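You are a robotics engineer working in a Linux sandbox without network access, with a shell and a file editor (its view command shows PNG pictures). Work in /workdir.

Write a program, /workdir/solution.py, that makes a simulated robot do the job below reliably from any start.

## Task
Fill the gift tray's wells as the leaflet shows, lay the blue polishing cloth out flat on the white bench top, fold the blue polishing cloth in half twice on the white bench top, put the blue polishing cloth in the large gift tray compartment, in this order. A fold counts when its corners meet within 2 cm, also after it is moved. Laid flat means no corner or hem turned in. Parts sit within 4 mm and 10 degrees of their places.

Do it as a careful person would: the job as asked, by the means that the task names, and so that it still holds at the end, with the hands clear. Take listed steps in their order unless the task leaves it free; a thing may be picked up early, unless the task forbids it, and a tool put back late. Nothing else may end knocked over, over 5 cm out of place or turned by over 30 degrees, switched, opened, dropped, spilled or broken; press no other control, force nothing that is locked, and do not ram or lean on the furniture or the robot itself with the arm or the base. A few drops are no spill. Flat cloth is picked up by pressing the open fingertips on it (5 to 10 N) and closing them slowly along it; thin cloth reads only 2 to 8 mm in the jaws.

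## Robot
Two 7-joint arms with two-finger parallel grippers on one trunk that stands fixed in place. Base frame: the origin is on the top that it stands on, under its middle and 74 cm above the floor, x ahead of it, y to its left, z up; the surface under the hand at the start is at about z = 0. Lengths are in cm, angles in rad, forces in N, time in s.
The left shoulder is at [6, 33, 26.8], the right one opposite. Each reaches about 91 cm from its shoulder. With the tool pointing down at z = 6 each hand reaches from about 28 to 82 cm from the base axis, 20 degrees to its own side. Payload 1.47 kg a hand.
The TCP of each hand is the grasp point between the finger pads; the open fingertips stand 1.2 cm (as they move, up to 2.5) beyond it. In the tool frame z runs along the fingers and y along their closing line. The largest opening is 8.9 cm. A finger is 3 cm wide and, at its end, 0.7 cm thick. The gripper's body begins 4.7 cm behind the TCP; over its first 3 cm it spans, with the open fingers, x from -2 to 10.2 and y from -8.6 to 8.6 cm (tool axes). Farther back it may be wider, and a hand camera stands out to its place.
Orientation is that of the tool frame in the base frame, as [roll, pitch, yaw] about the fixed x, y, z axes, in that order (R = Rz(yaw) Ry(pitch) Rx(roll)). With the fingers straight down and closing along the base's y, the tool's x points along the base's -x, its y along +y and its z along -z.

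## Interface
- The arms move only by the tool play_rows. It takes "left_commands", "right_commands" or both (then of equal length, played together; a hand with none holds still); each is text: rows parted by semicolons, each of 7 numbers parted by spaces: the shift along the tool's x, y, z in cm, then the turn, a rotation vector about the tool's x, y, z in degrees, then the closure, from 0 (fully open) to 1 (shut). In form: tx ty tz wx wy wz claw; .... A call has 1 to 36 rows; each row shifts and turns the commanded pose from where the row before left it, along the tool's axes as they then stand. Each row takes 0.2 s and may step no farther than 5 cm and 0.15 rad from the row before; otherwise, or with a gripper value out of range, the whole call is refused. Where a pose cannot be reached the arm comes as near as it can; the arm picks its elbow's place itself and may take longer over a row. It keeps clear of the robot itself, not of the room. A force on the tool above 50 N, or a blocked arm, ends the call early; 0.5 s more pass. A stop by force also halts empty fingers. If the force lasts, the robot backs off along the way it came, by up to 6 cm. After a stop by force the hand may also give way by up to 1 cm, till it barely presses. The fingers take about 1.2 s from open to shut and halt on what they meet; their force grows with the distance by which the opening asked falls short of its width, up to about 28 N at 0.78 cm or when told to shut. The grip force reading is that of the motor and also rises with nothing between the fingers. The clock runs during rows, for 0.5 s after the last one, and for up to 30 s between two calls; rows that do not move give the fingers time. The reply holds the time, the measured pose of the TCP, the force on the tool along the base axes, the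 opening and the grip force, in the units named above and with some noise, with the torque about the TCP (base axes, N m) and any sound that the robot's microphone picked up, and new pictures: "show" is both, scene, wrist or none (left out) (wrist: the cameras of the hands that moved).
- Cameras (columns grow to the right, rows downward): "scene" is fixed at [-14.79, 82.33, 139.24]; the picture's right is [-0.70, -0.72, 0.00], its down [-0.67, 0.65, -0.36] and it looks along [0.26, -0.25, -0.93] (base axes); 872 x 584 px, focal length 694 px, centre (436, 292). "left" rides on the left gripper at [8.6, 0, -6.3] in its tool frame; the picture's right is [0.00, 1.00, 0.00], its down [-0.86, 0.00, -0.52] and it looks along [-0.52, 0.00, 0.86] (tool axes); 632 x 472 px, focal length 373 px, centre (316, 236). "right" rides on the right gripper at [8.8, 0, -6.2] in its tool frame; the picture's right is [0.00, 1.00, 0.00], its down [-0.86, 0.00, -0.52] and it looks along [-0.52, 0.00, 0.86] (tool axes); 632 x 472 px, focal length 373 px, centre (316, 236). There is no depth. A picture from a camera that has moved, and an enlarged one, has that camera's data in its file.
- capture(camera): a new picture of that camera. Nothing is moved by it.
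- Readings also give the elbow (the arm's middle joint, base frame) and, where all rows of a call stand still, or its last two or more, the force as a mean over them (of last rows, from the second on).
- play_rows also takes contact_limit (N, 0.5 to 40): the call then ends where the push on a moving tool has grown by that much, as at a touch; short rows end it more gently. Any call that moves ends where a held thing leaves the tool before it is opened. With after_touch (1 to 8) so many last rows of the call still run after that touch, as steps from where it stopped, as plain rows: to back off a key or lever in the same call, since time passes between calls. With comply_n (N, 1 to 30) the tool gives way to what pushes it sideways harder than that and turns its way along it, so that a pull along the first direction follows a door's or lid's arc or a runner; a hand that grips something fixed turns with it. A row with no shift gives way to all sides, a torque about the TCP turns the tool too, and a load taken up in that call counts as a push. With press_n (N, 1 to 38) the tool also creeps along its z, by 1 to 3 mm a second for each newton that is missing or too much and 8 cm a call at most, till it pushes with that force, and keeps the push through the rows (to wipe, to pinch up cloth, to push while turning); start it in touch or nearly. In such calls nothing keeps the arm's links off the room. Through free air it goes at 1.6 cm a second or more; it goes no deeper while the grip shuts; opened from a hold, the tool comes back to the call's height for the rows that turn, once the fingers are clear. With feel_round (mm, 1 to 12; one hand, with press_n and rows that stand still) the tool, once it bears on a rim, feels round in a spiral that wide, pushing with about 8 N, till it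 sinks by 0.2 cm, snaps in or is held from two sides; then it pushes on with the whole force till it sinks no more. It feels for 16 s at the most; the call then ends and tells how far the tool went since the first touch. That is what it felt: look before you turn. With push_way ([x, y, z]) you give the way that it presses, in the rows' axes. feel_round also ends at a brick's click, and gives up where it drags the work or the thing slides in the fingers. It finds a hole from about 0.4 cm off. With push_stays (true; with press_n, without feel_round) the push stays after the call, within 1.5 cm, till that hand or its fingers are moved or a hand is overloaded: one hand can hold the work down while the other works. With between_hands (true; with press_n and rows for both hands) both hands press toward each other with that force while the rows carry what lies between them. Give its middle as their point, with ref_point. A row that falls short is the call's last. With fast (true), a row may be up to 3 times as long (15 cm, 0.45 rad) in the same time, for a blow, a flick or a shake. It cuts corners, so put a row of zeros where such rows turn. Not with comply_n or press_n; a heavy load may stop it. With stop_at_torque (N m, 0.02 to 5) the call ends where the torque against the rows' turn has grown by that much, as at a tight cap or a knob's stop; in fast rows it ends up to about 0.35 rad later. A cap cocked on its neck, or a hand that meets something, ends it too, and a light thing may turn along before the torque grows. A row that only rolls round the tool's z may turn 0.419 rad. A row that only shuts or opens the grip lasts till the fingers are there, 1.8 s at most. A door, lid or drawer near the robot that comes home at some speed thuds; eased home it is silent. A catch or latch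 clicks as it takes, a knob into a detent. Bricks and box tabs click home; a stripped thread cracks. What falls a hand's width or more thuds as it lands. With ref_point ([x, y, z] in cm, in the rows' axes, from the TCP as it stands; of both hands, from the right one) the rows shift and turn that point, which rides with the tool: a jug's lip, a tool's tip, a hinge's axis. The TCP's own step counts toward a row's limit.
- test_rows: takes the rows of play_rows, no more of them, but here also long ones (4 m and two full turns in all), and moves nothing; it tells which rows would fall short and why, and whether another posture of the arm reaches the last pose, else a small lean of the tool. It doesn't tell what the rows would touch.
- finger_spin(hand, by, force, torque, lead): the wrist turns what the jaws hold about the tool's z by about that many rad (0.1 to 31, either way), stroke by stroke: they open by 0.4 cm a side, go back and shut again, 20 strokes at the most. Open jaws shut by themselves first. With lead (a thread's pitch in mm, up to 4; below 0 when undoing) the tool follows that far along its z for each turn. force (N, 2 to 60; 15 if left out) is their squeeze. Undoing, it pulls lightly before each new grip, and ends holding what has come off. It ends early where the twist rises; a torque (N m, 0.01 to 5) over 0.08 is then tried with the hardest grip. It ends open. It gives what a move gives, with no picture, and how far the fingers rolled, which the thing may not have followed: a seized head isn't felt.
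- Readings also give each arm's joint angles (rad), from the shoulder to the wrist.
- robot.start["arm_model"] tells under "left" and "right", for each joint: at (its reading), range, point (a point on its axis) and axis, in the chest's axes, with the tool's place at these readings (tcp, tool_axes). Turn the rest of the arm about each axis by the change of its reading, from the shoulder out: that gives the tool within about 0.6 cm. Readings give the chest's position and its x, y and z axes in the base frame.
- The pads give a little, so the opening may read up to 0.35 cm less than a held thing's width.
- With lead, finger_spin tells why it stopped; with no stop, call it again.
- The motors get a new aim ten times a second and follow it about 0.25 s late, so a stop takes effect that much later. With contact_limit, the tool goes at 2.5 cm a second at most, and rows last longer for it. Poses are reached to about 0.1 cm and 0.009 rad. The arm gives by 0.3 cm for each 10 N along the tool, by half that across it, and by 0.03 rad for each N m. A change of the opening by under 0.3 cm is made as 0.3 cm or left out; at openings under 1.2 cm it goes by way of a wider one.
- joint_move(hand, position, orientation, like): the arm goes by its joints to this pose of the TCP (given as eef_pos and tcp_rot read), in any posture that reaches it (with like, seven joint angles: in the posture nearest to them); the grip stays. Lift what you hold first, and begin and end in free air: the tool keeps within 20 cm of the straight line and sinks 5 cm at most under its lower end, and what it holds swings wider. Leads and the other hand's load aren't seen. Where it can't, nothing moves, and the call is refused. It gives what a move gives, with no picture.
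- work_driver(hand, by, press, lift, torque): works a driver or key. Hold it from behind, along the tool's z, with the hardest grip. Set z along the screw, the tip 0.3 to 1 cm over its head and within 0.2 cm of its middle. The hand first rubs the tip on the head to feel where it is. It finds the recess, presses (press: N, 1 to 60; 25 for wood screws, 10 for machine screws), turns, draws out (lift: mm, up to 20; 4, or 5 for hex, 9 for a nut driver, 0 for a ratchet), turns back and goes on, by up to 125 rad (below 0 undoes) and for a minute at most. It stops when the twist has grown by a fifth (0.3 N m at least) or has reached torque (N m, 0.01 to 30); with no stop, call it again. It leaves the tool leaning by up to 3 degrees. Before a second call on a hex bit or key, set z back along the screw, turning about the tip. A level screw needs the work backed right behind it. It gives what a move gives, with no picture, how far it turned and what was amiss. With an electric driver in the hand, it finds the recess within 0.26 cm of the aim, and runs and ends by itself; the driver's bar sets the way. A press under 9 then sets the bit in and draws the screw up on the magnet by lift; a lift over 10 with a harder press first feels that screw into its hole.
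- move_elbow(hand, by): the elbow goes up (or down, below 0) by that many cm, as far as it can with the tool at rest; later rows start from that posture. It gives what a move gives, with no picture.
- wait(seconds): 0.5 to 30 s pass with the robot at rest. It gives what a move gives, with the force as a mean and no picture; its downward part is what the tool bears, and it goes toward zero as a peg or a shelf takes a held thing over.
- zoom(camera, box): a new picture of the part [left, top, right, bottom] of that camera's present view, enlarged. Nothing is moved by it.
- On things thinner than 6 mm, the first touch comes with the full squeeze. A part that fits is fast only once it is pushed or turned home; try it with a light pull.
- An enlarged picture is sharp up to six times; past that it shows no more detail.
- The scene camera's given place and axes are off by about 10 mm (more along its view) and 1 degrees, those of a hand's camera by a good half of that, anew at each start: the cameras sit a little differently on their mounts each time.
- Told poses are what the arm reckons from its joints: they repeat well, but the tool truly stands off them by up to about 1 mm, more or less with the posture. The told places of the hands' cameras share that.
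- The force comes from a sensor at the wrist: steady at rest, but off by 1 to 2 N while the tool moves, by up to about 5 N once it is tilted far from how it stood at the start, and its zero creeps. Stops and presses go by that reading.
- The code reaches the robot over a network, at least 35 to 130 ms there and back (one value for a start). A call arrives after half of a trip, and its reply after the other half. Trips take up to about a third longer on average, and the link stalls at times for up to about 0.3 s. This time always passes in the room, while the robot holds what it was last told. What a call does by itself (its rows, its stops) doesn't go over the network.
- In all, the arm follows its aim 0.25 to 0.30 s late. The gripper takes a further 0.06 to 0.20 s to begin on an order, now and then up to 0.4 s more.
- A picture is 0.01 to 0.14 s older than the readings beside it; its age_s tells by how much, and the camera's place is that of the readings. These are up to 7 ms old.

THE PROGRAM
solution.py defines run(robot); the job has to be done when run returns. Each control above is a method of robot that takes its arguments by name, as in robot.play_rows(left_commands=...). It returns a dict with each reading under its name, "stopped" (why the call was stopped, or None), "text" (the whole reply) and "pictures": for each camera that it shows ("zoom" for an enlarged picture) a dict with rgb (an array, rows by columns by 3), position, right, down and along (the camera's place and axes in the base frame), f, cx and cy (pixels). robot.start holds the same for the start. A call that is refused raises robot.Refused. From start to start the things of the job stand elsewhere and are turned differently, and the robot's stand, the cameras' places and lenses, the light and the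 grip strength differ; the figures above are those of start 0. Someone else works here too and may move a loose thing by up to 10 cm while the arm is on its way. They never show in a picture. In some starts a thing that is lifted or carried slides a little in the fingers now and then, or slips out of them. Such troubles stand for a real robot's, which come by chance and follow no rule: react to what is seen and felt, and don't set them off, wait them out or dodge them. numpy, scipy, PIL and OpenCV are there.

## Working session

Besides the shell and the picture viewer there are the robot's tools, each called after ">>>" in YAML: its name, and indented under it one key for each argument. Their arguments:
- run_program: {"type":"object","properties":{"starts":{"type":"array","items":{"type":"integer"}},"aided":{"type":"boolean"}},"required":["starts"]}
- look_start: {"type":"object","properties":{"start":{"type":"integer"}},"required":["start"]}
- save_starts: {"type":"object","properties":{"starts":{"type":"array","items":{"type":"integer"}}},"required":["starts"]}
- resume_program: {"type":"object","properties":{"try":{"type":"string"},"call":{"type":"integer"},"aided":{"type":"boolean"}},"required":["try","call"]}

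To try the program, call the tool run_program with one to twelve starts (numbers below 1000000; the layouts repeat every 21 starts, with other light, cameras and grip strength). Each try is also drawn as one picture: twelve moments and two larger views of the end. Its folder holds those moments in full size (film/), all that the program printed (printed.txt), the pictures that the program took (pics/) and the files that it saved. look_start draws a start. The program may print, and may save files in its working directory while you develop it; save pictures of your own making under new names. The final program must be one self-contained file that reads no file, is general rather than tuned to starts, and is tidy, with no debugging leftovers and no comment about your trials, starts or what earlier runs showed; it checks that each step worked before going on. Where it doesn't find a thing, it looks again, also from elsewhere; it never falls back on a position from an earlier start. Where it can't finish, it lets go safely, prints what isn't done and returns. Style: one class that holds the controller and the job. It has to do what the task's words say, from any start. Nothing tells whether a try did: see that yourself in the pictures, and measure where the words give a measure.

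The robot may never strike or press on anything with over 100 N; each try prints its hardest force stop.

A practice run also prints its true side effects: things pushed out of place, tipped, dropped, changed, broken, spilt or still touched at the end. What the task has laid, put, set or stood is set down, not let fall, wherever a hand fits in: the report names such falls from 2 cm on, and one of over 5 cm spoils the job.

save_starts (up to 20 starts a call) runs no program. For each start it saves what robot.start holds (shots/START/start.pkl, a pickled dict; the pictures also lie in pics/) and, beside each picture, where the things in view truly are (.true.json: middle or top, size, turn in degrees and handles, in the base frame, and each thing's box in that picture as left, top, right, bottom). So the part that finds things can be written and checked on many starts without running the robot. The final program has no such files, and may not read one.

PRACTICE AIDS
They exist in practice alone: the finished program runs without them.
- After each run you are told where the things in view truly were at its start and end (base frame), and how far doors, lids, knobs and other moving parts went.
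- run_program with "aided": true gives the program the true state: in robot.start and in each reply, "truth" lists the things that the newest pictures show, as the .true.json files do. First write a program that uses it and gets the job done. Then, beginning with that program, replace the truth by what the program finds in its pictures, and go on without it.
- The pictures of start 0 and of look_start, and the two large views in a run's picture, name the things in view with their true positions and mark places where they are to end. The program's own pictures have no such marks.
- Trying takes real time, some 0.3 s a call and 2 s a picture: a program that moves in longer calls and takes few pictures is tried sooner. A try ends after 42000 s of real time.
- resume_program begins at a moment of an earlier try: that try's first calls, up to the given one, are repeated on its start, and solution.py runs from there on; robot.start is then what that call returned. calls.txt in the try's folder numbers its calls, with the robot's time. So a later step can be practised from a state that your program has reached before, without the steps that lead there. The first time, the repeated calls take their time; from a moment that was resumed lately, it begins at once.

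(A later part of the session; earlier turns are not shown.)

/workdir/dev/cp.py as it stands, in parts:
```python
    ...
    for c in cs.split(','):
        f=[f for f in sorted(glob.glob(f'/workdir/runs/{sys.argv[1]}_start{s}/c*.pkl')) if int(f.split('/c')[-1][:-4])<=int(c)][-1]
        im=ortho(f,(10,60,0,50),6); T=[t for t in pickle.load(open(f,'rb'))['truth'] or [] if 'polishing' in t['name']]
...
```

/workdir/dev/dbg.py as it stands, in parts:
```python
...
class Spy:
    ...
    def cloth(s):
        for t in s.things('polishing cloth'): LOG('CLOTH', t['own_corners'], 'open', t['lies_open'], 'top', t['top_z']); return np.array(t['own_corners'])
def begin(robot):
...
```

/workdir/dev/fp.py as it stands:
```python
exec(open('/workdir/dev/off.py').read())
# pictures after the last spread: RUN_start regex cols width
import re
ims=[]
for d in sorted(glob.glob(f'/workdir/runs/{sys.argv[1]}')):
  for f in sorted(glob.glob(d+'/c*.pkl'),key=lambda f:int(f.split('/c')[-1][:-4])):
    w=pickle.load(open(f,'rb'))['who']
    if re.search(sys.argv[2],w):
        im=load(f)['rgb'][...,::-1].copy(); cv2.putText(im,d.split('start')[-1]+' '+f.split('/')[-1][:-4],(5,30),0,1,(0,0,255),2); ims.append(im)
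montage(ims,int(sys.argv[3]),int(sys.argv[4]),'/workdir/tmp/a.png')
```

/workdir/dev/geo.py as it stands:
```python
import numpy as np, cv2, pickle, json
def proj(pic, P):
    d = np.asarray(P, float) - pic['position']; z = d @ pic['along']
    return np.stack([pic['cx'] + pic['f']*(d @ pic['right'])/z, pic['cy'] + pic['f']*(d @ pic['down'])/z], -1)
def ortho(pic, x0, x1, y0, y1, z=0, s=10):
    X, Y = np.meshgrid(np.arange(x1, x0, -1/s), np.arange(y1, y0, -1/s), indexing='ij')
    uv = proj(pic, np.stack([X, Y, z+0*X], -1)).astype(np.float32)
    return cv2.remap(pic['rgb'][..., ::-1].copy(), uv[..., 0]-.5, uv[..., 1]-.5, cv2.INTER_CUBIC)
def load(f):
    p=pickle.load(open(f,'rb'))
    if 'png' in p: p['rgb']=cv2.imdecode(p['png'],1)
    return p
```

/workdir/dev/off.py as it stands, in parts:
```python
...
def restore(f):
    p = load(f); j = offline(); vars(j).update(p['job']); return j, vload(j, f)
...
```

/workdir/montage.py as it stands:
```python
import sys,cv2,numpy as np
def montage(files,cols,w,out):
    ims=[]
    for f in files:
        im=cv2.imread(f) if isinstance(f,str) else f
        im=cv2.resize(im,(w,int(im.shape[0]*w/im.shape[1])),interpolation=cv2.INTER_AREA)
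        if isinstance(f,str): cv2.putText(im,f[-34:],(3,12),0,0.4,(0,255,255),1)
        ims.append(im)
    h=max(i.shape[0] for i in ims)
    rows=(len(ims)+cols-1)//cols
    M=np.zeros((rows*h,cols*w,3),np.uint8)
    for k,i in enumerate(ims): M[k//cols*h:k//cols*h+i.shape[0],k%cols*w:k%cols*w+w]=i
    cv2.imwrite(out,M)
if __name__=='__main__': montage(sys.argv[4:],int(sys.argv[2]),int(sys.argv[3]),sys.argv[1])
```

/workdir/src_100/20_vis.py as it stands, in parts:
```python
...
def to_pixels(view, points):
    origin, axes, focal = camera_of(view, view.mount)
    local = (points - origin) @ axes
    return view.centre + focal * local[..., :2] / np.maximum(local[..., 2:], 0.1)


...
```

```bash
cd /workdir; python3 dev/su.py '100_*' | sed -E 's/ m[0-9.]+ k/ k/g; s/pack_cloth>//g' | cut -c1-2600
```

```text
== 63 OPEN [#209 0.83 k1.2 s3.6] 0:1.1 0:2.1 <NR left hand finish_off>smooth_hems>__enter__>hand_at> <NR left hand finish_off>smooth_hems>__enter__>hand_at> 0:4.3 [#232 0.94 k2.0 s2.6] 90:1.1 90:1.1 90:1.2 [#255 0.95 k1.7 s1.3] 90:1.1 [#266 0.95 k1.7 s1.3] -90:1.2 [#277 0.95 k1.3 s1.5] FL(0.2,-0.0|c1 0.2,0.1) FR(-0.3,0.8|c0 -0.3,1.0) [#301 0.95 k1.7 s1.5] LAY [#326 1.01 k1.1 s0.5] FL(-0.0,1.4|c2 -0.5,1.5) FR(0.5,0.5|c3 0.5,0.8) [#350 1.01 k1.0 s0.6] NL(0.2,-0.0|c1 0.2,0.1) NR(0.2,0.0|c0 0.2,0.1) [#373 1.01 k0.8 s0.5] FOLD [#488 0.28]
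== 64 OPEN LAY [#257 1.01 k0.2 s0.9] FL(0.2,-0.1|c2 0.1,0.1) FR(0.5,-0.1|c1 0.4,0.1) [#281 1.01 k0.2 s0.8] NL(0.6,0.9|c3 0.6,1.1) LAY [#316 1.01 k0.0 s0.7] FL(0.5,-0.2|c3 0.5,0.1) FR(0.5,0.3|c0 0.4,0.5) [#341 1.01 k0.1 s0.7] NL(0.3,0.3|c2 0.2,0.4) NR(0.6,0.9|c1 0.7,1.1) [#364 1.01 k0.1 s0.7] FOLD
== 65 OPEN LAY [#234 0.99 k1.1 s1.4] FL(0.5,0.0|c2 0.5,0.1) FR(1.1,0.5|c1 1.1,0.2) -45:1.1 FR(1.1,0.4|c1 1.1,0.2) LAY [#289 1.01 k1.3 s0.9] FL(1.0,0.6|c3 0.9,0.7) 45:1.0 FL(0.9,0.4|c3 0.9,0.7) FR(0.4,-0.1|c0 0.4,0.1) LAY [#343 1.01 k0.3 s1.0] FL(0.3,-0.1|c2 0.3,0.1) FR(0.5,0.5|c1 0.5,0.7) [#368 1.01 k0.2 s1.1] NL(1.1,0.6|c3 1.1,0.7) LAY [#403 1.01 k1.2 s2.4] FL(0.9,0.5|c3 0.9,0.7) 45:0.9 FL(0.9,0.5|c3 0.8,0.7) FR(0.1,-0.2|c0 0.1,0.1) [#436 1.01 k1.2 s2.4] LAY <stopped in row 14 (left hand): the held thing left the tool lay_again>lay_by_hem> OPEN <the cloth couldn't be pinched open_out>draw_out> OPEN LAY [#585 0.97 k0.2 s2.7] 0:2.6 [#596 0.98 k1.3 s2.3] FL(0.5,0.9|c2 0.5,1.0) FR(0.6,1.2|c1 0.6,1.6) [#619 0.98 k1.1 s2.5] NL(2.6,0.5|c3 4.3,0.1) LAY [#654 0.98 k1.7 s3.3] 0:1.5 [#665 0.98 k1.6 s3.3] -90:1.6 [#676 0.99 k1.2 s3.3] FL(1.8,0.7|c3 3.7,2.8) 45:1.8 FL(2.0,1.5|c3 2.4,2.9) U FL(0.9,-2.0|c3 1.2,2.6) 45:0.9 FL(1.6,2.1|c3 1.1,1.8) U FL(0.3,0.3|c3 0.7,1.1) FR(0.2,0.5|c0 0.2,0.7) [#739 1.00 k0.6 s3.3] LAY [#763 0.98 k0.0 s1.9] FL(0.5,0.7|c2 0.4,0.8) FR(1.5,1.0|c1 3.0,2.9) -45:1.5 FR(1.6,2.4|c1 2.0,2.6) U FR(0.7,1.3|c1 0.9,1.6) U FR(1.5,0.8|c1 1.6,0.1) LAY [#841 0.82 k5.3 s4.4] 0:1.0 0:2.5 0:4.5 [#865 0.84 k7.1 s4.1] 90:1.5 90:3.4 90:5.0 [#889 0.92 k3.2 s3.7] 90:1.1 [#901 0.96 k0.7 s3.7] FL(0.7,0.3|c3 0.6,0.5) FR(0.4,0.3|c0 0.4,0.4) [#925 0.96 k0.8 s3.5] LAY [#950 0.98 k0.1 s2.9] <NR left hand finish_off>smooth_hems>__enter__>hand_at> [#954 0.98 k0.2 s2.8] <NR left hand finish_off>smooth_hems>__enter__>hand_at>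 [#958 0.97 k0.3 s2.9] FL(0.2,0.3|c2 0.1,0.4) FR(2.5,1.4|c1 2.9,2.3) -45:2.4 FR(1.1,1.9|c1 1.0,0.4) U FR(1.2,0.6|c1 1.2,0.6) -45:1.2 FR(0.5,1.3|c1 1.4,0.5) U FR(0.9,0.3|c1 1.3,0.1) -45:0.9 FR(0.3,-11.8|c1 1.3,0.2) [#1040 0.96 k0.9 s1.4] <NR right hand lay_again>bite>touch_down> [#1068 0.95 k0.6 s2.2] <NR left hand finish_off>smooth_hems>__enter__>hand_at> [#1078 0.84 k7.2 s3.0] <NR left hand finish_off>sharpen>__enter__>hand_at> <NR left hand finish_off>sharpen>__enter__>hand_at> [#1088 0.84 k7.3 s2.7] OPEN <NR left hand draw_out>bite>touch_down> <NR left hand draw_out>bite>touch_down> OPEN <NR right hand take_trailing_corner>bite>touch_down> OPEN <NR right hand open_out>lay_by_hem>lay_edge>stroke> OPEN [#1211 0.80] 0:1.4 0:2.4 <NR left hand finish_off>smooth_hems>__enter__>hand_at> <NR left hand finish_off>smooth_hems>__enter__>hand_at> <NR left hand finish_off>smooth_hems>__enter__>hand_at> <NR left hand finish_off>sharpen>__enter__>hand_at> <NR left hand finish_off>sharpen>__enter__>hand_at> LAY [#1253 0.97 k0.6 s1.7] 0:1.1 0:1.1 [#1270 0.98 k0.3 s
== 66 OPEN [#237 0.82 k2.5 s2.3] <NR left hand finish_off>smooth_hems>__enter__>hand_at> 0:1.6 [#248 0.82 k2.6 s2.3] -90:2.0 -90:3.3 -90:4.7 [#272 0.82 k3.2 s2.3] FL(1.0,1.9|c3 0.8,2.0) U FL(0.2,0.0|c3 0.1,0.6) FR(0.2,1.2|c0 2.2,1.9) [#307 0.84 k2.4 s2.2] LAY [#332 1.01 k1.3 s1.2] FL(0.3,0.6|c2 0.2,0.8) FR(1.1,0.3|c1 1.8,0.1) -45:1.1 FR(1.1,0.4|c1 1.8,0.1) LAY [#386 1.01 k0.9 s1.2] FL(0.3,1.4|c3 0.1,1.5) FR(0.7,-0.0|c0 0.6,0.1) [#411 1.02 k1.1 s1.1] NL(0.3,0.1|c2 0.3,0.1) NR(1.2,0.4|c1 2.1,1.0) LAY [#455 1.01 k0.0 s1.3] FL(0.4,0.6|c2 0.3,0.8) FR(1.4,0.4|c1 1.9,0.1) -45:1.4 FR(-0.5,-28.9|c1 1.8,1.3) [#488 0.98 k1.6 s1.2] LAY [#513 1.02 k1.4 s1.0] FL(0.5,0.8|c3 0.4,0.8) FR(0.5,-0.1|c0 0.4,0.1) [#538 1.02 k1.5 s0.9] NL(0.2,-0.1|c2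 0.2,0.1) NR(0.9,0.7|c1 1.8,1.1) LAY [#582 1.03 k1.1 s0.9] FL(0.3,0.7|c2 0.2,0.7) FR(0.9,0.0|c1 0.8,0.1) -45:0.9 FR(0.8,0.0|c1 0.7,0.1) [#615 1.03 k1.1 s0.6] NL(0.1,0.4|c3 -0.1,0.6) NR(0.5,0.6|c0 0.5,0.8) [#638 1.03 k1.0 s0.5] FOLD [#748 0.28]
== 67 OPEN LAY [#255 0.98 k0.2 s1.9] 0:2.6 [#266 0.99 k0.0 s1.8] FL(0.2,0.0|c2 0.0,0.6) FR(0.7,1.4|c3 0.7,1.8) U FR(2.0,0.8|c3 2.1,2.7) LAY [#322 1.01 k1.9 s1.4] FL(1.2,0.7|c1 1.4,1.6) 45:1.2 FL(1.2,1.1|c1 1.3,1.7) U FL(0.3,0.2|c1 0.1,0.5) FR(0.5,1.1|c0 0.6,1.4) [#366 1.00 k2.1 s1.4] NL(0.3,-0.3|c2 0.2,0.1) NR(0.1,0.7|c3 0.4,0.1) [#389 1.00 k1.9 s1.4] FOLD [#464 0.28] [#483 0.28] [#514 0.30]
== 68 OPEN LAY [#229 1.00 k1.6 s0.9] FL(0.4,0.5|c2 0.6,0.7) FR(0.4,-0.0|c1 0.3,0.1) [#254 1.00 k1.4 s0.8] NL(0.8,-0.0|c3 0.8,0.1) LAY [#289 1.00 k1.0 s1.6] FL(1.8,0.9|c3 2.8,1.1) 45:1.8 FL(1.8,1.0|c3 2.6,2.1) U FL(0.9,0.6|c3 1.2,2.1) 45:0.9 FL(0.8,1.2|c3 1.6,1.9) U FL(0.4,1.7|c3 0.8,2.3) FR(0.3,0.8|c0 0.1,0.8) [#354 1.01 k0.6 s0.8] NL(0.4,0.0|c2 0.4,0.1) NR(0.1,0.6|c1 -0.1,0.9) [#377 1.01 k0.6 s0.8] FOLD
== 69 OPEN LAY [#283 0.98 k0.3 s1.4] -90:1.3 [#294 1.00 k0.6 s0.9] FL(0.6,0.8|c2 0.5,0.9) FR(0.8,1.1|c3 0.9,1.4) U FR(0.4,0.8|c3 0.5,1.0) [#329 1.00 k0.7 s0.8] NL(0.6,-0.1|c1 0.5,0.1) NR(-0.3,0.8|c0 -0.5,0.8) [#352 1.00 k1.0 s1.0] FOLD
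== 70 <heard: thud> OPEN <stopped in row 4 (right hand): the held thing left the tool open_out>hang>steer>> OPEN LAY [#297 0.91 k0.7 s3.1] <NR left hand finish_off>smooth_hems>__enter__>hand_at> 0:2.8 0:7.2 [#314 0.96 k0.5 s1.1] FL(1.3,1.6|c2 2.8,1.8) U FL(2.0,0.4|c2 2.7,1.3) FR(0.6,0.7|c3 0.4,0.7) LAY [#369 1.00 k0.7 s2.3] 90:1.2 [#381 1.01 k0.6 s1.6] FL(0.8,1.0|c1 0.8,1.4) U FL(1.2,1.9|c1 1.1,2.1) FR(0.3,0.5|c0 0.2,0.7) LAY [#437 1.00 k1.2 s1.9] FL(0.0,1.4|c2 -0.0,1.6) FR(0.4,0.5|c3 0.4,0.7) [#461 1.00 k1.4 s1.9] NL(1.4,0.4|c1 2.2,0.1) LAY [#496 1.02 k0.0 s1.0] FL(1.0,0.6|c1 1.3,1.4) 45:1.0 FL(0.9,0.6|c1 1.3,1.1) 45:0.9 FL(0.9,-18.3|c1 2.6,3.9) FR(-0.3,-4.1|c0 -0.2,1.5) [#541 0.76] OPEN <NR left hand draw_out>bite>touch_down> <NR left hand draw_out>bite>touch_down> OPEN [#592 0.85 k0.4 s2.6] 0:2.1 0:4.1 0:5.5 [#615 0.86 k6.1 s2.9] <NR left hand finish_off>smooth_hems>__enter__>hand_at> <NR left hand finish_off>smooth_hems>__enter__>hand_at> 0:1.6 [#627 0.87 k6.5 s3.1] -90:2.4 -90:1.1 [#644 0.86 k6.4 s2.9] FL(1.1,0.9|c3 1.1,1.1) U FL(1.4,0.6|c3 2.1,0.1) <NR left hand finish_off>sharpen>__enter__>hand_at> LAY [#691 1.00 k0.2 s1.1] FL(0.2,-0.4|c2 0.2,0.1) FR(1.1,0.7|c1 1.1,1.2) -45:1.1 FR(0.8,0.9|c1 1.3,1.2) U FR(1.0,0.7|c1 1.0,1.0) LAY [#756 1.01 k1.6 s1.1] FL(0.5,0.4|c3 0.5,0.6) FR(0.3,-0.1|c0 0.1,0.1) [#781 1.01 k1.3 s1.2] NL(0.3,0.4|c2 0.2,0.6) NR(1.1,0.5|c1 1.9,0.1) LAY [#825 1.02 k0.2 s1.1] FL(0.3,-0.1|c2 0.2,0.1) FR(0.9,0.5|c1 0.8,0.8) -45:0.9 FR(0.8,-0.3|c1 0.8,0.7) [#858 1.01 k0.8 s1.0] NL(0.4,0.4|c3 0.3,0.6) NR(0.4,0.5|c0 0.5,0.9) [#881 1.01 k1.0 s1.0] FOLD [#991 0.28]
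== 71 OPEN LAY [#228 0.99 k0.9 s0.9] FL(0.5,0.1|c2 0.5,0.1) FR(0.5,0.9|c1 0.5,0.9) [#251 0.99 k1.0 s0.9] NL(1.1,0.7|c3 1.1,1.0) LAY [#286 0.99 k0.3 s0.9] FL(0.5,0.5|c3 0.6,0.8) FR(0.9,0.7|c0 1.8,1.8) -45:0.9 FR(0.9,1.3|c0 1.1,1.5) U FR(0.7,0.6|c0 0.6,0.7) [#330 0.99 k0.8 s0.9] NL(0.4,0.6|c2 0.4,0.7) NR(0.3,-0.1|c1 0.3,0.1) [#353 0.99 k0.9 s1.0] FOLD
== 72 OPEN LAY [#250 0.99 k1.3 s1.9] FL(0.1,-0.1|c2 0.1,0.1) FR(0.8,0.8|c1 0.8,0.9) U FR(1.1,0.3|c1 1.2,0.2) LAY [#306 1.01 k0.3 s1.9] FL(1.7,0.1|c3 3.2,2.7) 45:1.7 <NR left hand sharpen>_smooth>stroke_out>stroke> FR(-0.0,-0.1|c0 0.0,0.2) LAY [#352 1.01 k0.6 s2.9] 90:1.3 [#363 1.00 k0.4 s2.6] FL(0.4,0.0|c2 0.4,0.1) FR(0.1,0.6|c1 0.2,0.7) [#388 1.00 k0.3 s2.6] <the right hand fell short of its goal bite>touch_down>travel>move>follow> [#400 1.00 k0.6 s2.5] 90:1.0 [#411 1.00 k0.1 s2.7] FL(0.4,0.2|c2 0.4,0.1) FR(0.1,0.5|c1 0.2,0.7) [#434 1.00 k0.1 s2.9] OPEN LAY [#505 0.82 k2.1 s3.3] 0:5.7 <NR left hand finish_off>smooth_hems>__enter__>hand_at> 0:4.2 0:5.3 0:5.8 [#534 0.98 k0.9 s1.9] 0:1.0 [#545 0.99 k0.4 s1.9] FL(0.6,1.3|c1 0.7,1.6) U FL(0.6,1.2|c1 0.6,1.6) FR(0.3,0.6|c0 0.3,0.8) [#580 1.00 k0.2 s1.9] NL(0.4,-0.1|c2 0.3,0.1) NR(1.1,-0.0|c3 2.5,0.1) LAY [#624 0.94 k0.8 s1.6] 0:1.3 0:1.2 0:1.2 0:1.9 [#653 0.95 k1.5 s1.3] FL(0.3,0.5|c2 0.4,0.8) FR(2.0,1.3|c3 3.2,2.4) -45:2.0 FR(2.0,1.2|c3 3.2,2.6) U FR(0.5,-1.4|c3 1.1,2.0) [#697 0.96 k0.9 s1.0] LAY [#722 1.00 k0.1 s2.0] FL(0.3,0.9|c1 1.3,2.0) FR(0.7,1.2|c0 0.9,1.5) [#746 1.00 k0.1 s2.0] NL(0.5,0.0|c2 0.4,0.1) NR(1.6,0.3|c3 2.7,0.1) LAY [#790 0.96 k0.8 s1.5] 0:1.1 0:1.0 0:1.1 0:1.5 [#819 0.96 k1.0 s1.0] FL(0.5,0.4|c2 0.6,0.7) FR(1.8,1.3|c3 2.8,2.5) -45:1.8 FR(2.0,1.3|c3 3.1,2.6) U FR(1.2,0.5|c3 1.9,2.4) -45:1.3 FR(1.3,0.9|c3 1.9,2.4) U FR(1.3,1.6|c3 1.5,2.2) LAY [#904 0.97 k0.7 s2.0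] 0:1.3 [#915 0.99 k0.5 s1.9] FL(0.7,1.5|c1 0.8,1.8) U FL(1.1,1.9|c1 1.1,2.0) FR(0.8,0.6|c0 1.2,1.7) LAY [#971 0.97 k0.6 s1.3] 0:1.0 0:1.2 0:1.2 0:1.0 0:1.3 [#1006 0.96 k0.8 s1.0] FL(0.2,0.9|c2 0.2,1.1) FR(1.3,1.3|c3 2.0,2.2) U FR(1.0,1.9|c3 1.3,2.4) U FR(0.4,2.2|c3 0.6,2.5) [#1052 0.97 k0.9 s0.7] LAY [#1077 0.98 k1.3 s2.3] 0:1.0 [#1090 0.99 k0.2 s2.4] FL(0.4,1.0|c1 1.3,1.9) FR(0.6,0.6|c0 1.0,1.5) [#1114 0.99 k0.1 s2.3] LAY [#1139 0.97 k0.8 s1.0] 0:1.1 0:1.1 0:1.1 0:1.2 [#1168 0.97 k0.9 s1.1] FL(0.4,0.7|c2 0.5,1.0) FR(1.3,1.6|c3 2.0,2.7) U FR(1.3,2.2|c3 1.5,2.5) LAY [#1223 0.98 k1.0 s2.7] FL(0.8,1.4|c1 1.7,1.3) U FL(0.6,1.2|c1 1.5,1.5) FR(0.8,0.9|c0 1.2,1.7) U FR(0.7,0.7|c0 0.8,1.0) [#1268 0.98 k1.5 s2.5] NL(0.2,-0.2|c2 0.3,0.1) NR(1.6,0.0|c3 2.8,0.1) OPEN <the cloth slipped out of the fingers open_out>lay_by_hem>hang> OPEN <the cloth slipped out of the fingers open_out>hang> OPEN <NR left hand draw_out>bite>touch_down> <NR left hand draw_out>bite>touch_down> <NR left hand draw_out>bite>touch_down> OPEN [#1449 0.96 k0.5 s2.1] 90:1.1 [#1460 0.96 k0.3 s2.0] -90:1.2 -90:1.4 [#1478 0.96 k0.3 s2.3] FL(1.1,0.5|c3 1.5,1.6) 45:1.2 FL(0.8,-0.
== 73 OPEN LAY <no room to move the cloth lay_again>lay_by_hem>hang>steer> OPEN LAY [#334 1.01 k0.4 s2.0] FL(0.5,-0.2|c2 0.5,0.1) FR(1.9,0.2|c3 2.6,2.0) -45:1.9 FR(0.5,0.1|c3 0.8,1.8) [#367 1.01 k0.1 s1.1] NL(1.2,0.6|c1 1.8,1.1) LAY [#402 1.01 k1.5 s1.2] FL(1.0,0.4|c1 1.5,0.1) 45:1.0 FL(1.0,0.3|c1 1.6,0.1) FR(0.4,1.0|c0 0.4,1.1) LAY [#456 0.91 k0.7 s1.0] 0:2.4 0:2.8 0:3.3 0:3.2 0:2.7 [#491 1.02 k1.5 s1.2] FL(0.7,-1.1|c2 0.6,0.1) FR(1.0,0.9|c3 1.1,1.1) U FR(0.8,1.0|c3 0.9,1.2) U FR(1.2,0.7|c3 1.7,0.1) LAY [#559 1.01 k2.6 s1.4] FL(1.2,0.6|c1 1.5,0.1) 45:1.2 FL(0.9,0.3|c1 1.4,0.1) 45:0.9 FL(0.9,0.1|c1 1.5,0.1) FR(0.5,0.6|c0 0.5,0.8) [#602 1.01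 k2.0 s1.8] NL(0.9,0.9|c2 0.9,1.2) LAY [#637 1.03 k0.9 s1.3] FL(0.3,-0.2|c2 0.2,0.1) FR(0.8,0.7|c3 1.3,0.1) [#661 1.03 k0.8 s1.3] NL(1.1,0.4|c1 1.7,1.0) LAY [#696 1.02 k2.0 s1.5] FL(1.0,0.8|c1 1.4,0.1) U FL(0.9,0.5|c1 1.6,0.1) FR(0.4,0.8|c0 0.4,0.8) [#732 1.02 k1.8 s1.4] NL(0.3,0.2|c2 0.3,0.5) NR(1.0,0.1|c3 1.6,0.8) LAY [#776 1.03 k1.3 s1.3] FL(0.2,-0.2|c2 0.2,0.1) FR(0.7,0.1|c3 0.6,0.2) [#800 1.03 k1.4 s1.2] NL(1.2,0.4|c1 1.7,1.1) LAY [#835 0.90 k1.1 s1.0] 0:2.8 0:2.9 <NR left hand finish_off>smooth_hems>__enter__>hand_at> <NR left hand finish_off>smooth_hems>__enter__>hand_at> 0:3.4 [#859 0.90 k0.5 s1.0] FL(0.9,0.4|c1 1.4,0.1) 45:1.0 FL(0.9,0.5|c1 1.3,0.1) FR(0.3,0.5|c0 0.4,0.9) [#893 0.90 k0.7 s0.9] LAY [#914 0.91 k1.0 s1.0] 0:2.6 <NR left hand finish_off>smooth_hems>__enter__>hand_at> <NR left hand finish_off>smooth_hems>__enter__>hand_at> 0:3.1 0:3.0 [#937 0.91 k0.9 s1.1] FL(1.0,0.6|c1 1.4,0.1) 45:1.0 FL(0.9,-0.1|c1 1.5,0.1) FR(0.4,0.7|c0 0.3,0.8) [#971 0.91 k0.8 s0.8] OPEN [#1019 1.00 k1.5 s1.0] FL(0.5,0.7|c3 0.5,0.9) FR(0.3,-0.0|c0 0.2,0.1) [#1043 1.00 k1.6 s1.0] NL(0.3,-0.1|c2 0.3,0.1) NR(0.9,0.5|c1 1.0,1.1) [#1066 1.00 k1.6 s1.0] FOLD [#1176 0.28]
== 74 OPEN <the cloth slipped out of the fingers open_out>hang> OPEN <NR left hand draw_out>bite>touch_down> <NR left hand draw_out>bite>touch_down> OPEN <stopped in row 7 (left hand): the held thing left the tool lay_by_hem>hang>steer> <NR left hand lay_again>bite>touch_down> OPEN [#292 0.92 k3.9 s1.9] 0:2.3 0:5.5 [#309 1.00 k0.8 s1.2] FL(0.8,1.3|c2 0.8,1.4) U FL(2.1,1.7|c2 2.2,2.6) FR(1.3,0.7|c1 1.6,1.5) -45:1.3 FR(0.6,1.1|c1 0.7,1.2) LAY [#374 1.00 k0.8 s0.9] FL(0.3,-0.1|c3 0.3,0.3) FR(-0.1,-0.1|c0 -0.2,0.2) [#398 1.00 k0.7 s0.8] NL(0.2,-0.1|c2 0.1,0.1) NR(0.8,-0.0|c1 0.7,0.1) LAY [#442 1.00 k0.6 s1.0] FL(0.3,-0.1|c2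 0.4,0.3) FR(1.3,1.7|c1 1.2,1.7) U FR(0.3,0.0|c1 0.3,0.3) [#477 1.01 k0.7 s1.2] NL(0.3,0.4|c3 0.2,0.5) NR(0.0,0.5|c0 -0.1,0.5) [#500 1.01 k0.9 s1.2] FOLD [#621 0.28]
```

```bash
cd /workdir; pip list 2>/dev/null | head -40 | tr -s ' ' | tr '\n' ','; echo; ls dev; cat > dev/cs.py <<'E'
exec(open('/workdir/dev/off.py').read())
# close views of corners: RUN start:index,...   (index of CORNER line)
ims=[]
for a in sys.argv[2:]:
    s,ix=a.split(':'); d=f'/workdir/runs/{sys.argv[1]}_start{s}/'; caps=[]; rec=[]
    for l in open(d+'log.txt'):
        if ' cap ' in l: caps.append(int(l.split()[0][1:]))
        if l.startswith('CORNER'): rec.append((caps[-2:],l.split()))
    for i in ix.split(','):
        cs,w=rec[int(i)]
        for c in cs:
            j,v=restore(d+f'c{c:03d}.pkl'); C=np.array([t for t in v.truth if 'polishing' in t['name']][0]['own_corners'])[int(w[6][1])]
            q=to_pixels(v,C); im=cv2.resize(cv2.getRectSubPix(v.rgb[...,::-1].copy(),(220,220),tuple(q-[0,20])),(330,330),interpolation=cv2.INTER_CUBIC)
            im=(255*(im/im.max())**0.8).astype(np.uint8); cv2.circle(im,(165,195),2,(0,0,255),-1)
            cv2.putText(im,f'{s}#{c} {w[6]} {w[8]},{w[12]}',(3,18),0,0.6,(0,0,255),2); ims.append(im)
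montage(ims,4,330,'/workdir/tmp/a.png')
E
python3 dev/cs.py 100 64:1,6 65:8 73:3,4 66:4
```

```text
ba.py
base.py
bs.py
bw.py
cc.py
cf.py
chk.py
ck.py
cp.py
cr.py
crop.py
cv.py
cw.py
cx.py
dbg.py
e1.py
e10.py
e11.py
e12.py
e13.py
e14.py
e15.py
e16.py
e17.py
e18.py
e19.py
e2.py
e20.py
e21.py
e22.py
e23.py
e24.py
e25.py
e26.py
e27.py
e28.py
e29.py
e3.py
e30.py
e31.py
e32.py
e33.py
e34.py
e35.py
e36.py
e37.py
e38.py
e39.py
e4.py
e40.py
e41.py
e42.py
e43.py
e44.py
e5.py
e6.py
e7.py
e8.py
e9.py
ed.py
fake.py
fg.py
fp.py
fs.py
fv.py
geo.py
hz.py
o.py
off.py
ps.py
raw.py
reg.py
sh.py
slips.py
st.py
state.py
su.py
tp.py
```

View /workdir/tmp/a.png

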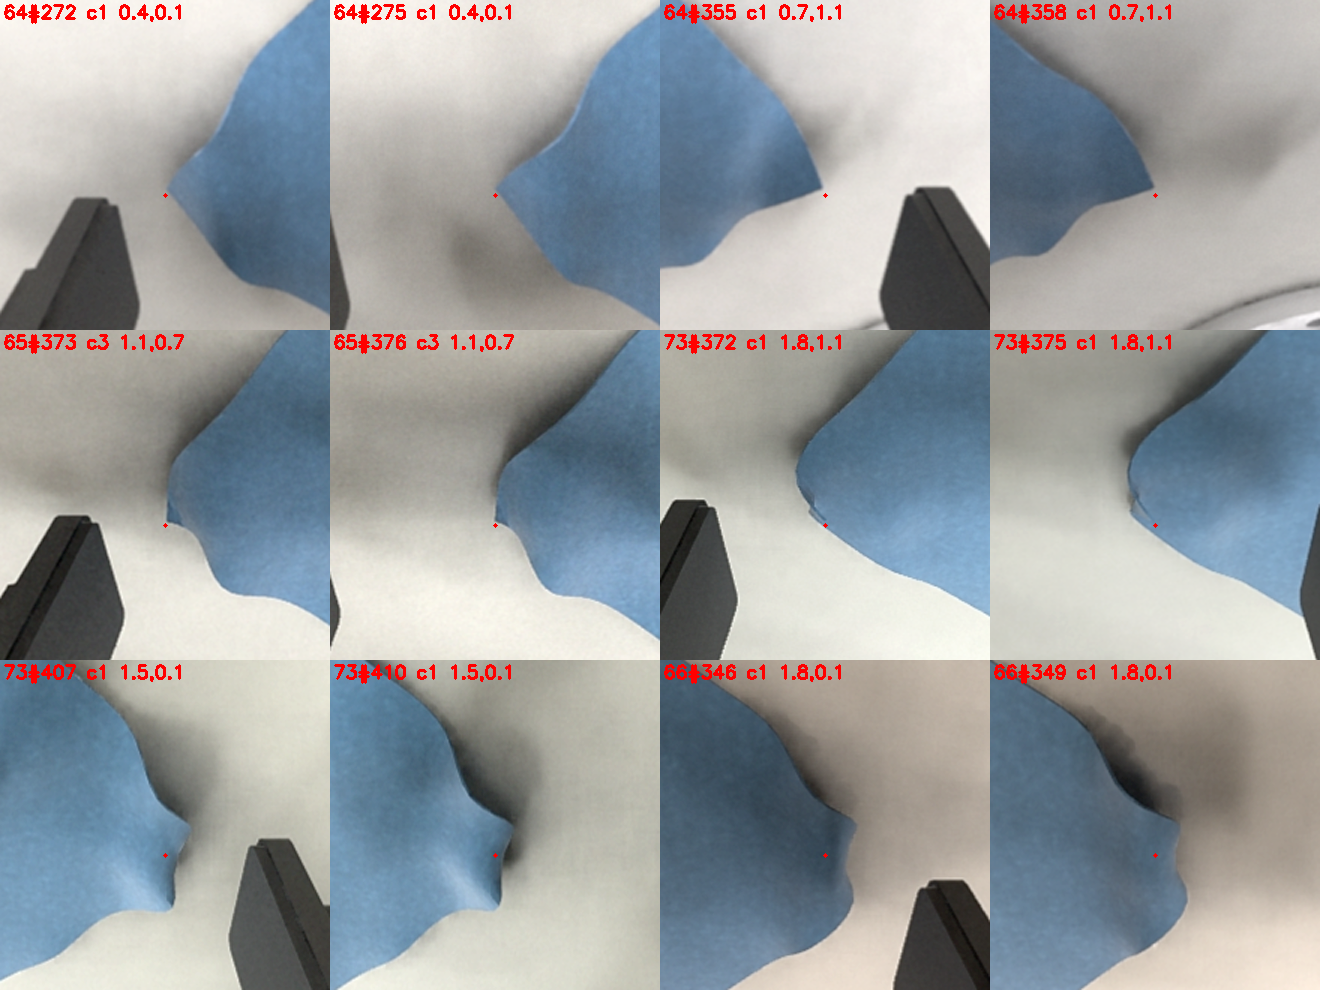

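```bash
cd /workdir; for i in 28 29 30 31 32 33 34 35 36 37 38 40 41 44; do echo "--- e$i"; cat dev/e$i.py | cut -c1-170 | head -14; done
```

```text
--- e28
def shot(s, j): j.rest(1.0); s.capture(camera=RIGHT); s.cloth()
@guarded
def run(robot):
    s, j = resume(robot); trace('pinch'); j.go_home(LEFT)
    cloth = j.see_cloth()
    tips = [tip_of(cloth, cloth.outline @ toward(angle)) for angle in range(0, 360, 30)]
    LOG([(t.xy, round(t.angle)) for t in tips])
    tip = max(tips, key=lambda tip: length(tip.xy - cloth.middle) - 3 * max(0, abs(length(tip.xy - SHOULDER[LEFT][:2]) - 33) - 7))
    j.touch_down({LEFT: tip}, {LEFT: -150}, 3.3, 4.6, 7.5); j.pinch({LEFT: tip.inward}, 0.1)
    j.steer([LEFT], [[raised(j.tips(LEFT), 9)], [pose_at((31, 33), 43, -180)]], 3.5)
    j.travel(RIGHT, pose_at((31, -5), 28, -270, (0, -45))); shot(s, j)
    p = j.pose(LEFT)
    for pat in ([(0, 6, 0), (0, 0, 0), (0, -6, 0), (0, 0, 0)]*3, [(0, 6, 0), (0, -6, 0)]*5, [(0, 0, 12), (0, 0, 12), (0, 0, -2), (0, 0, -2)]*3):
        j.play({LEFT: [shifted(p, d[:2], d[2]) for d in pat+[(0, 0, 0)]]}, fast=True); s.capture(camera=RIGHT); s.cloth(); shot(s, j)
--- e29
SPREAD_ROUNDS = 9
@guarded
def run(robot):
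    s, j = begin(robot); j.clutter = {}
    trace('pick_up', 'insert', 'stretch', 'pinch'); watch('fold', 'take_by_back', 'lay_in_tray')
    j.find_bearings(); j.fill_wells(); j.go_home(LEFT); j.clutter.pop('cloth')
    LOG('FILLED', j.filled)
    j.fold_away(j.spread_cloth()); j.fold_across(); j.take_by_back(j.slide_to_edge()); j.lay_in_tray()
    j.see_pack(j.on_tray(COMPARTMENT), j.tray[2])
--- e30
def relay(j, cloth):
    left, right = corners_of(cloth)[:1:-1]
    if j.bite({LEFT: left, RIGHT: right}, {LEFT: LANE[2]-135, RIGHT: LANE[2]-45}): j.lay_by_hem()
@guarded
def run(robot):
    global LANDING
    s, j = begin(robot); j.clutter = {}
    trace('hang', 'bite')
    j.find_bearings(); j.fill_wells(); j.go_home(LEFT); j.clutter.pop('cloth')
    high = j.tray[0] < 20
    LANDING = [(7, 6, 0.7, 18), (11, 2.5, 1, 15)] if high else [(8, 4, 0.7, 12), (12, 0.5, 1, 0)]
    LOG('FILLED', j.filled); LOG('!! high', high)
    for k in range(5):
        j.stand_back(); cloth = j.see_cloth(); frame_of(cloth); c = corners_of(cloth); left, right = c[:1:-1]
--- e31
LANDING = [(8, 4, 0.7, 12), (12, 0.5, 1, 0)]
def shot(j, hands):
    for h in hands: j.robot.capture(camera=h)
    C = j.robot.cloth()
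    for h in hands:
        t = j.tips(h); i = length(C-t[:3]).argmin(); d = (C[i]-t[:3]) @ axes_of(t)
        LOG('TIP', j.robot.n, h[0], f'c{i}', 'tipz %.1f' % t[2], 'w', j.width(h), 'rel', d.round(1), 'abs', C[i])
def lay_edge(j, outwards, z=0.2):
    starts = [j.tips(hand) for hand in outwards]; shot(j, outwards)
    for out, up in [(0.3, 0.3), (1.1, 1.4), (2.0, 1.0), (2.7, 0.0), (3.6, 0.0), (3.6, 2.5), (1, 2.5)]:
        j.steer(outwards, [[pose_at(start[:2] + out * toward(way), z + up, start[3]) for start, way in zip(starts, outwards.values())]], 0.5, 2.8); shot(j, outwards)
    j.rest(10); shot(j, outwards)
    j.lift_off(outwards)
GiftPacker.lay_edge = lay_edge
--- e32
@guarded
def run(robot):
    s, j = resume(robot); trace('hang', 'bite'); LOG('FILLED'); watch('fold', 'take_by_back', 'lay_in_tray')
    j.fold_away(j.spread_cloth()); j.fold_across(); j.take_by_back(j.slide_to_edge()); j.lay_in_tray()
    j.see_pack(j.on_tray(COMPARTMENT), j.tray[2])
--- e33
def shot(j, tag, c, yaw, i=3):
    j.move(LEFT, raised(j.pose(LEFT), max(7, j.pose(LEFT)[2])), pose_at(c - 7*toward(yaw), 5, yaw), opening=OPEN); j.robot.capture(camera=LEFT)
    C = j.robot.cloth(); LOG('TIP', j.robot.n, tag, C[i], 'sides', length(C[i,:2]-C[i-1,:2]).round(1), length(C[i,:2]-C[(i+1)%4,:2]).round(1))
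@guarded
def run(robot):
    s, j = resume(robot); trace('bite'); j.stand_back(); cloth = j.see_cloth(); f = frame_of(cloth); c = f.corners[3]; inward = f.heading-45; yaw = inward-90; u = toward(
    j.travel(LEFT, pose_at(c, 8, yaw)); shot(j, 'start', c, yaw)
    def at(d, z, lean=0): return [pose_at(c + d*u, z, yaw, -lean*u)]
    def take():
        j.robot.capture(camera=LEFT); C = j.robot.cloth()
        j.bite({LEFT: SimpleNamespace(xy=C[3,:2], inward=inward)}, {LEFT: yaw}); j.robot.capture(camera=LEFT); j.robot.cloth()
    for tag, way in [('peel', [at(6, 6), at(10, 9), at(5, 4.5)]), ('rev1', [at(6, 6), at(10, 8), at(14, 6), at(10, 8), at(5, 4.5)]), ('rev2', [at(6, 6), at(10, 8), at(14,
        take()
        for w in way: j.steer([LEFT], [w], 1.0)
--- e34
def cap(j, tag):
    j.robot.capture(camera=LEFT); C = j.robot.cloth(); LOG('TIP', j.robot.n, tag, 'sides', length(C[:,:2]-np.roll(C[:,:2],-1,0)).round(1), C[:,2])
def pinch(j, xy, yaw, opening):
    j.travel(LEFT, tip_pose(xy, 3, yaw), opening); j.lower(LEFT, 1.0, 3, 0.25)
    o = np.r_[[opening]*3, np.arange(opening, 1.1, -0.4), 0, 0, 0]
    j.play({LEFT: [j.pose(LEFT)]*len(o)}, o, press_n=7)
def lift_drop(j, tag, z=6):
    cap(j, tag); p = j.pose(LEFT); j.move(LEFT, shifted(p, z=z), step=1); j.rest(3); cap(j, tag+' up'); j.move(LEFT, shifted(p, z=2.5), step=1); j.grip(LEFT, OPEN); j.res
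@guarded
def run(robot):
    s, j = resume(robot); trace('bite'); j.stand_back(); cloth = j.see_cloth(); f = frame_of(cloth); c = f.corners[3]; h = f.heading
    pinch(j, c+6*toward(h-45), h-45, 4); lift_drop(j, 'bisector')
    j.bite({LEFT: SimpleNamespace(xy=(f.corners[0]+c)/2, inward=h-90)}, {LEFT: h-180}); lift_drop(j, 'hembite')
    pinch(j, c+12*toward(h-90)+2.2*toward(h), h-180, 4); lift_drop(j, 'hemridge')
--- e35
def cap(j, tag, hands=SIDE):
    for h in hands: j.robot.capture(camera=h)
    C = j.robot.cloth(); L = turned(C[:,:2]-LANE[:2], -LANE[2]); LOG('TIP', j.robot.n, tag, np.c_[L, C[:,2]].round(1).tolist(), [j.width(h) for h in hands])
@guarded
def run(robot):
    s, j = resume(robot); trace('bite'); j.stand_back(); cloth = j.see_cloth(); f = frame_of(cloth); h = f.heading; u = toward(h)
    lean = {k: SIDE[k]*7*toward(h+90) for k in SIDE}
    near = {LEFT: f.corners[3] + 4.0*unit(f.corners[2]-f.corners[3]), RIGHT: f.corners[2] + 4.0*unit(f.corners[3]-f.corners[2])}
    j.bite({k: SimpleNamespace(xy=xy, inward=h, lean=lean[k]) for k, xy in near.items()}, {k: h-90 for k in SIDE}, 3.0); cap(j, 'bite')
    def at(d, z): return [pose_at(xy + d*u, z, h-90, lean[k]) for k, xy in near.items()]
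    j.steer(SIDE, [at(4, 2.2), at(9, 7), at(14, 9), at(21, 7), at(25.5, 3)], 1.8); cap(j, 'land')
    j.play({k: [j.pose(k)]*2 for k in SIDE}, 5.0); j.rest(2); cap(j, 'open')
    j.steer(SIDE, [at(28, 2.5), at(31, 1.2)], 0.6); cap(j, 'push')
    j.lift_off(SIDE); j.stand_back(); frame_of(j.see_cloth())
--- e36
def cap(j, tag, hands=SIDE):
    for h in hands: j.robot.capture(camera=h)
    C = j.robot.cloth(); L = turned(C[:,:2]-LANE[:2], -LANE[2]); LOG('TIP', j.robot.n, tag, np.c_[L, C[:,2]].round(1).tolist(), [j.width(h) for h in hands])
@guarded
def run(robot):
    s, j = resume(robot); trace('bite'); j.stand_back(); cloth = j.see_cloth(); f = frame_of(cloth); h = f.heading; u = toward(h)
    lean = {k: SIDE[k]*7*toward(h+90) for k in SIDE}
    near = {LEFT: f.corners[3] + 4.0*unit(f.corners[2]-f.corners[3]), RIGHT: f.corners[2] + 4.0*unit(f.corners[3]-f.corners[2])}
    j.bite({k: SimpleNamespace(xy=xy, inward=h, lean=lean[k]) for k, xy in near.items()}, {k: h-90 for k in SIDE}, 3.0); cap(j, 'bite')
    def at(d, z): return [pose_at(xy + d*u, z, h-90, lean[k]) for k, xy in near.items()]
    j.steer(SIDE, [at(4, 2.2), at(9, 7), at(14, 9), at(21, 7), at(25.5, 3)], 1.8); cap(j, 'land')
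    j.play({k: [j.pose(k)]*2 for k in SIDE}, 5.0); j.rest(2); cap(j, 'open')
    j.rest(30); cap(j, 'rest30', [RIGHT])
    j.steer(SIDE, [at(28, 2.5), at(31, 1.2)], 0.6); j.lift_off(SIDE); j.go_home(LEFT); R = [RIGHT]; cap(j, 'pushed', R)
--- e37
GAP = 0.25
@guarded
def run(robot):
    s, j = resume(robot); trace('hang', 'bite'); LOG('FILLED'); watch('lay_edge')
    for k in range(5):
        j.stand_back(); cloth = j.see_cloth(); short(j, frame_of(cloth))
        if k < 4: j.lay_again(cloth)
--- e38
SAG=0.4; SAG2=0.3
@guarded
def run(robot):
    s, j = resume(robot); trace('hang', 'bite'); LOG('FILLED'); watch('fold_away>steer', 'fold_across', 'lay_in_tray')
    j.stand_back(); j.fold_away(frame_of(j.see_cloth())); j.stand_back()
    near, far = j.slide_to_edge(frame_of(j.see_cloth(), LANE[2]-90)); j.fold_across(near, far)
    j.lay_in_tray(j.slide_to_edge(j.see_pack(far+[-7,3], 0))[0])
    j.see_pack(j.on_tray(COMPARTMENT), j.tray[2])
--- e40
def centre_fold(j, frame, opening=4.0, across=11.5):
    way = frame.heading
    def at(along, z, apart, splay=0.0, back=0.0):
        return [pose_at(frame.middle + turned([along, side * apart], way), z, way - 90, turned([-back, side * splay], way)) for side in SIDE.values()]
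    tips = {hand: SimpleNamespace(xy=p[:2], inward=way) for hand, p in zip(SIDE, at(0, 0, across))}
    j.touch_down(tips, dict.fromkeys(SIDE, way - 90), opening / 2, opening, 0)
    openings = np.r_[[opening] * 3, np.arange(opening, 1.1, -0.4), 0, 0, 0]
    j.play({hand: [j.pose(hand)] * len(openings) for hand in SIDE}, openings, press_n=8)
    def pic():
        j.robot.capture(camera='left'); j.robot.zoom(camera='scene', box=[380,100,620,260]); j.robot.cloth()
    pic()
    j.steer(SIDE, [at(0, 3, across), at(4, 10, across, 5), at(7, 14.5, across, 8, 5)], 1.8); pic()
    j.steer(SIDE, [at(6, 13, across, 8, 5), at(2, 11, across, 5, 10), at(-3, 7.5, across, 0, 20)], 1.5); pic()
    j.steer(SIDE, [at(-7, 3.5, across, 0, 30), at(-9.5, 1.2, across, 0, 35)], 1.5); pic()
--- e41
@guarded
def run(robot):
    s, j = resume(robot)
    j.stand_back(); c = j.see_cloth(); f = frame_of(c)
    for flaw in sorted(flaws_of(c, 0), key=lambda f: f.xy[1]): j.smooth(flaw)
    f = frame_of(j.see_cloth())
    def corner(i):
        C = s.cloth(); return C[length(C[:, :2]-f.corners[i]).argmin()]
    for i, inside, secs in [(0, 1.2, 1), (0, 1.2, 30), (1, 1.2, 1), (1, 2.5, 30)]:
        way = f.heading + (45, -45)[i]; xy = corner(i)[:2] - inside*toward(way); yaw = way - 90
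        hub = in_lane(-1.5); j.travel(LEFT, tip_pose(hub, 4, yaw), 1.3)
        W = [[pose_at(hub, 2.4, yaw)], [pose_at(xy-4*toward(way), 1.2, yaw)], [pose_at(xy, 0.8, yaw)]]
        j.steer([LEFT], W, 1.0)
        j.play({LEFT: [j.pose(LEFT)]*10}, press_n=9); j.rest(secs); s.capture(camera='left'); s.cloth()
--- e44
def uncurl(j, hand, P, inward, hinge=1.8, d=9):
    s = j.robot; u = toward(inward); hub = in_lane(-1.5); H = P + hinge*u
    yaw = j.unwound(hand, pose_at(P, 0, inward+90))[3]
    j.travel(hand, tip_pose(hub, 4, yaw), 3.4)
    j.steer([hand], [[pose_at(hub, 2.4, yaw)], [pose_at(H-1.7*u, 2.3, yaw)], [pose_at(H-1.7*u, 0.4, yaw)]], 1.5)
    s.capture(camera=hand); s.cloth()
    ops = np.r_[np.arange(3.4, 1.1, -0.4), 0, 0, 0]
    j.play({hand: [tip_pose(H-o/2*u, 0.4, yaw, width=max(o, 0.2)) for o in np.r_[3.4, ops[:-1]]]}, ops)
    s.capture(camera=hand); s.cloth()
    j.steer([hand], [[pose_at(H+a*u, z, yaw)] for a, z in [(1, 2), (d-1, 2.4), (d, 0.5)]], 1.2)
    s.capture(camera=hand); s.cloth()
    j.steer([hand], [[pose_at(H+a*u, z, yaw)] for a, z in [(d-1, 2.4), (1, 2), (0, 1.2)]], 1.2)
    s.capture(camera=hand); s.cloth()
    j.grip(hand, 3.4)
```

```bash
cd /workdir; cat > dev/f1.py <<'E'
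import glob,re,sys,json,numpy as np
np.set_printoptions(precision=1, suppress=True, linewidth=200)
# fold 1: pinch offsets from the true mid line, widths, hang heights, result
for f in sorted(glob.glob(f'/workdir/runs/{sys.argv[1]}/log.txt')):
    L=open(f).read().split('\n'); 
    for i in [i for i,l in enumerate(L) if l.startswith('SHORT')]:
        order=[int(x) for x in re.findall(r'c(\d)',L[i])]; sh=[float(x) for x in re.findall(r'c\d (\S+)',L[i])]
        cl=lambda l:np.array(json.loads(l[6:].split(' open')[0]))[order]
        C=cl(L[i-1])[:,:2]; m=C.mean(0); C=C+(C-m)/np.linalg.norm(C-m,axis=1)[:,None]*np.array(sh)[:,None]
        out=[]; 
        P=[l for l in L[i:] if re.search(r'fold_lengthwise>pinch [lr]',l)][:2]
        for l,(a,b) in zip(P,[(0,3),(1,2)]):
            p=np.array([float(x) for x in re.search(r' [lr] \[([^\]]*)\]',l)[1].split()]); u=(C[a]-C[b]); n=np.linalg.norm(u); u/=n
            out.append('%5.2f w%s len%.1f'%((p[:2]-(C[a]+C[b])/2)@u,l.split('w=')[1].split(',')[0],n))
        S=[cl(l) for l in L[i:] if l.startswith('CLOTH')][:3]
        a=np.radians(-24); R=np.array([[np.cos(a),-np.sin(a)],[np.sin(a),np.cos(a)]])
        E=S[-1]; print(f.split('start')[-1][:-8],*out,'| N-F left',(E[3]-E[0])[:2]@R,'right',(E[2]-E[1])[:2]@R,'short',sh)
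E
python3 dev/f1.py '100_*'; python3 dev/f1.py '096_*'; python3 dev/fp.py 100_start67 'fold_lengthwise|see_folded' 4 350
```

```text
63 -0.03 w0.24 len29.5 -0.16 w0.2 len28.4 | N-F left [-0.1 -0.5] right [-0.3 -0.9] short [0.4, 0.3, 0.1, 0.1]
64  0.10 w0.19 len29.0  0.08 w0.26 len29.0 | N-F left [0.2 0.5] right [-0.8 -0. ] short [0.3, -0.1, 0.5, -0.0]
65  0.10 w0.24 len29.0 -0.02 w0.2 len28.4 | N-F left [-0.7  0.1] right [-2.2  0.9] short [0.5, -0.1, 1.1, 0.2]
66 -0.03 w0.2 len29.7  0.06 w0.2 len28.8 | N-F left [ 0.3 -0.3] right [-0.7 -1. ] short [0.3, -0.1, 0.2, 0.6]
67  0.07 w0.44 len29.4 -0.32 w0.25 len27.7 | N-F left [-3.6  2.8] right [1.  2.2] short [0.5, 0.5, 1.4, 0.6]
68  0.01 w0.23 len28.9  0.03 w0.28 len28.8 | N-F left [-0.9  0.3] right [-0.8 -0. ] short [0.3, -0.2, 0.3, 0.4]
69 -0.06 w0.24 len29.0  0.06 w0.24 len28.1 | N-F left [ 0.  -0.3] right [-0.7 -0.7] short [0.7, 0.0, -0.0, 0.4]
70 -0.08 w0.32 len29.4  0.11 w0.32 len28.0 | N-F left [-0.6 -0.4] right [-0.3 -1.6] short [0.7, 0.4, 0.7, 1.0]
71  0.31 w0.2 len29.0 -0.12 w0.2 len28.9 | N-F left [-0.5  1.1] right [0.4 0.5] short [0.4, 0.5, -0.0, 0.8]
72  0.33 w0.27 len29.3 -0.64 w0.32 len30.2 | N-F left [-1.2 -1.2] right [ 0.1 -5.6] short [0.5, 2.4, 0.1, 0.4]
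73 -0.03 w0.18 len29.0 -0.20 w0.18 len28.6 | N-F left [0.1 1.3] right [-0.6  2. ] short [0.9, 0.5, 1.1, 0.8]
74  0.03 w0.29 len29.1 -0.01 w0.29 len29.5 | N-F left [-0.4  0.2] right [ 0.1 -0.4] short [-0.0, 0.9, -0.1, 0.2]
51  0.29 w0.21 len29.2  0.00 w0.23 len28.7 | N-F left [-0.5  1.2] right [0.  0.7] short [0.3, -0.2, 0.1, 0.3]Traceback (most recent call last):
  File "/workdir/dev/f1.py", line 17, in <module>
    E=S[-1]; print(f.split('start')[-1][:-8],*out,'| N-F left',(E[3]-E[0])[:2]@R,'right',(E[2]-E[1])[:2]@R,'short',sh)
      ~^^^^
IndexError: list index out of range
```

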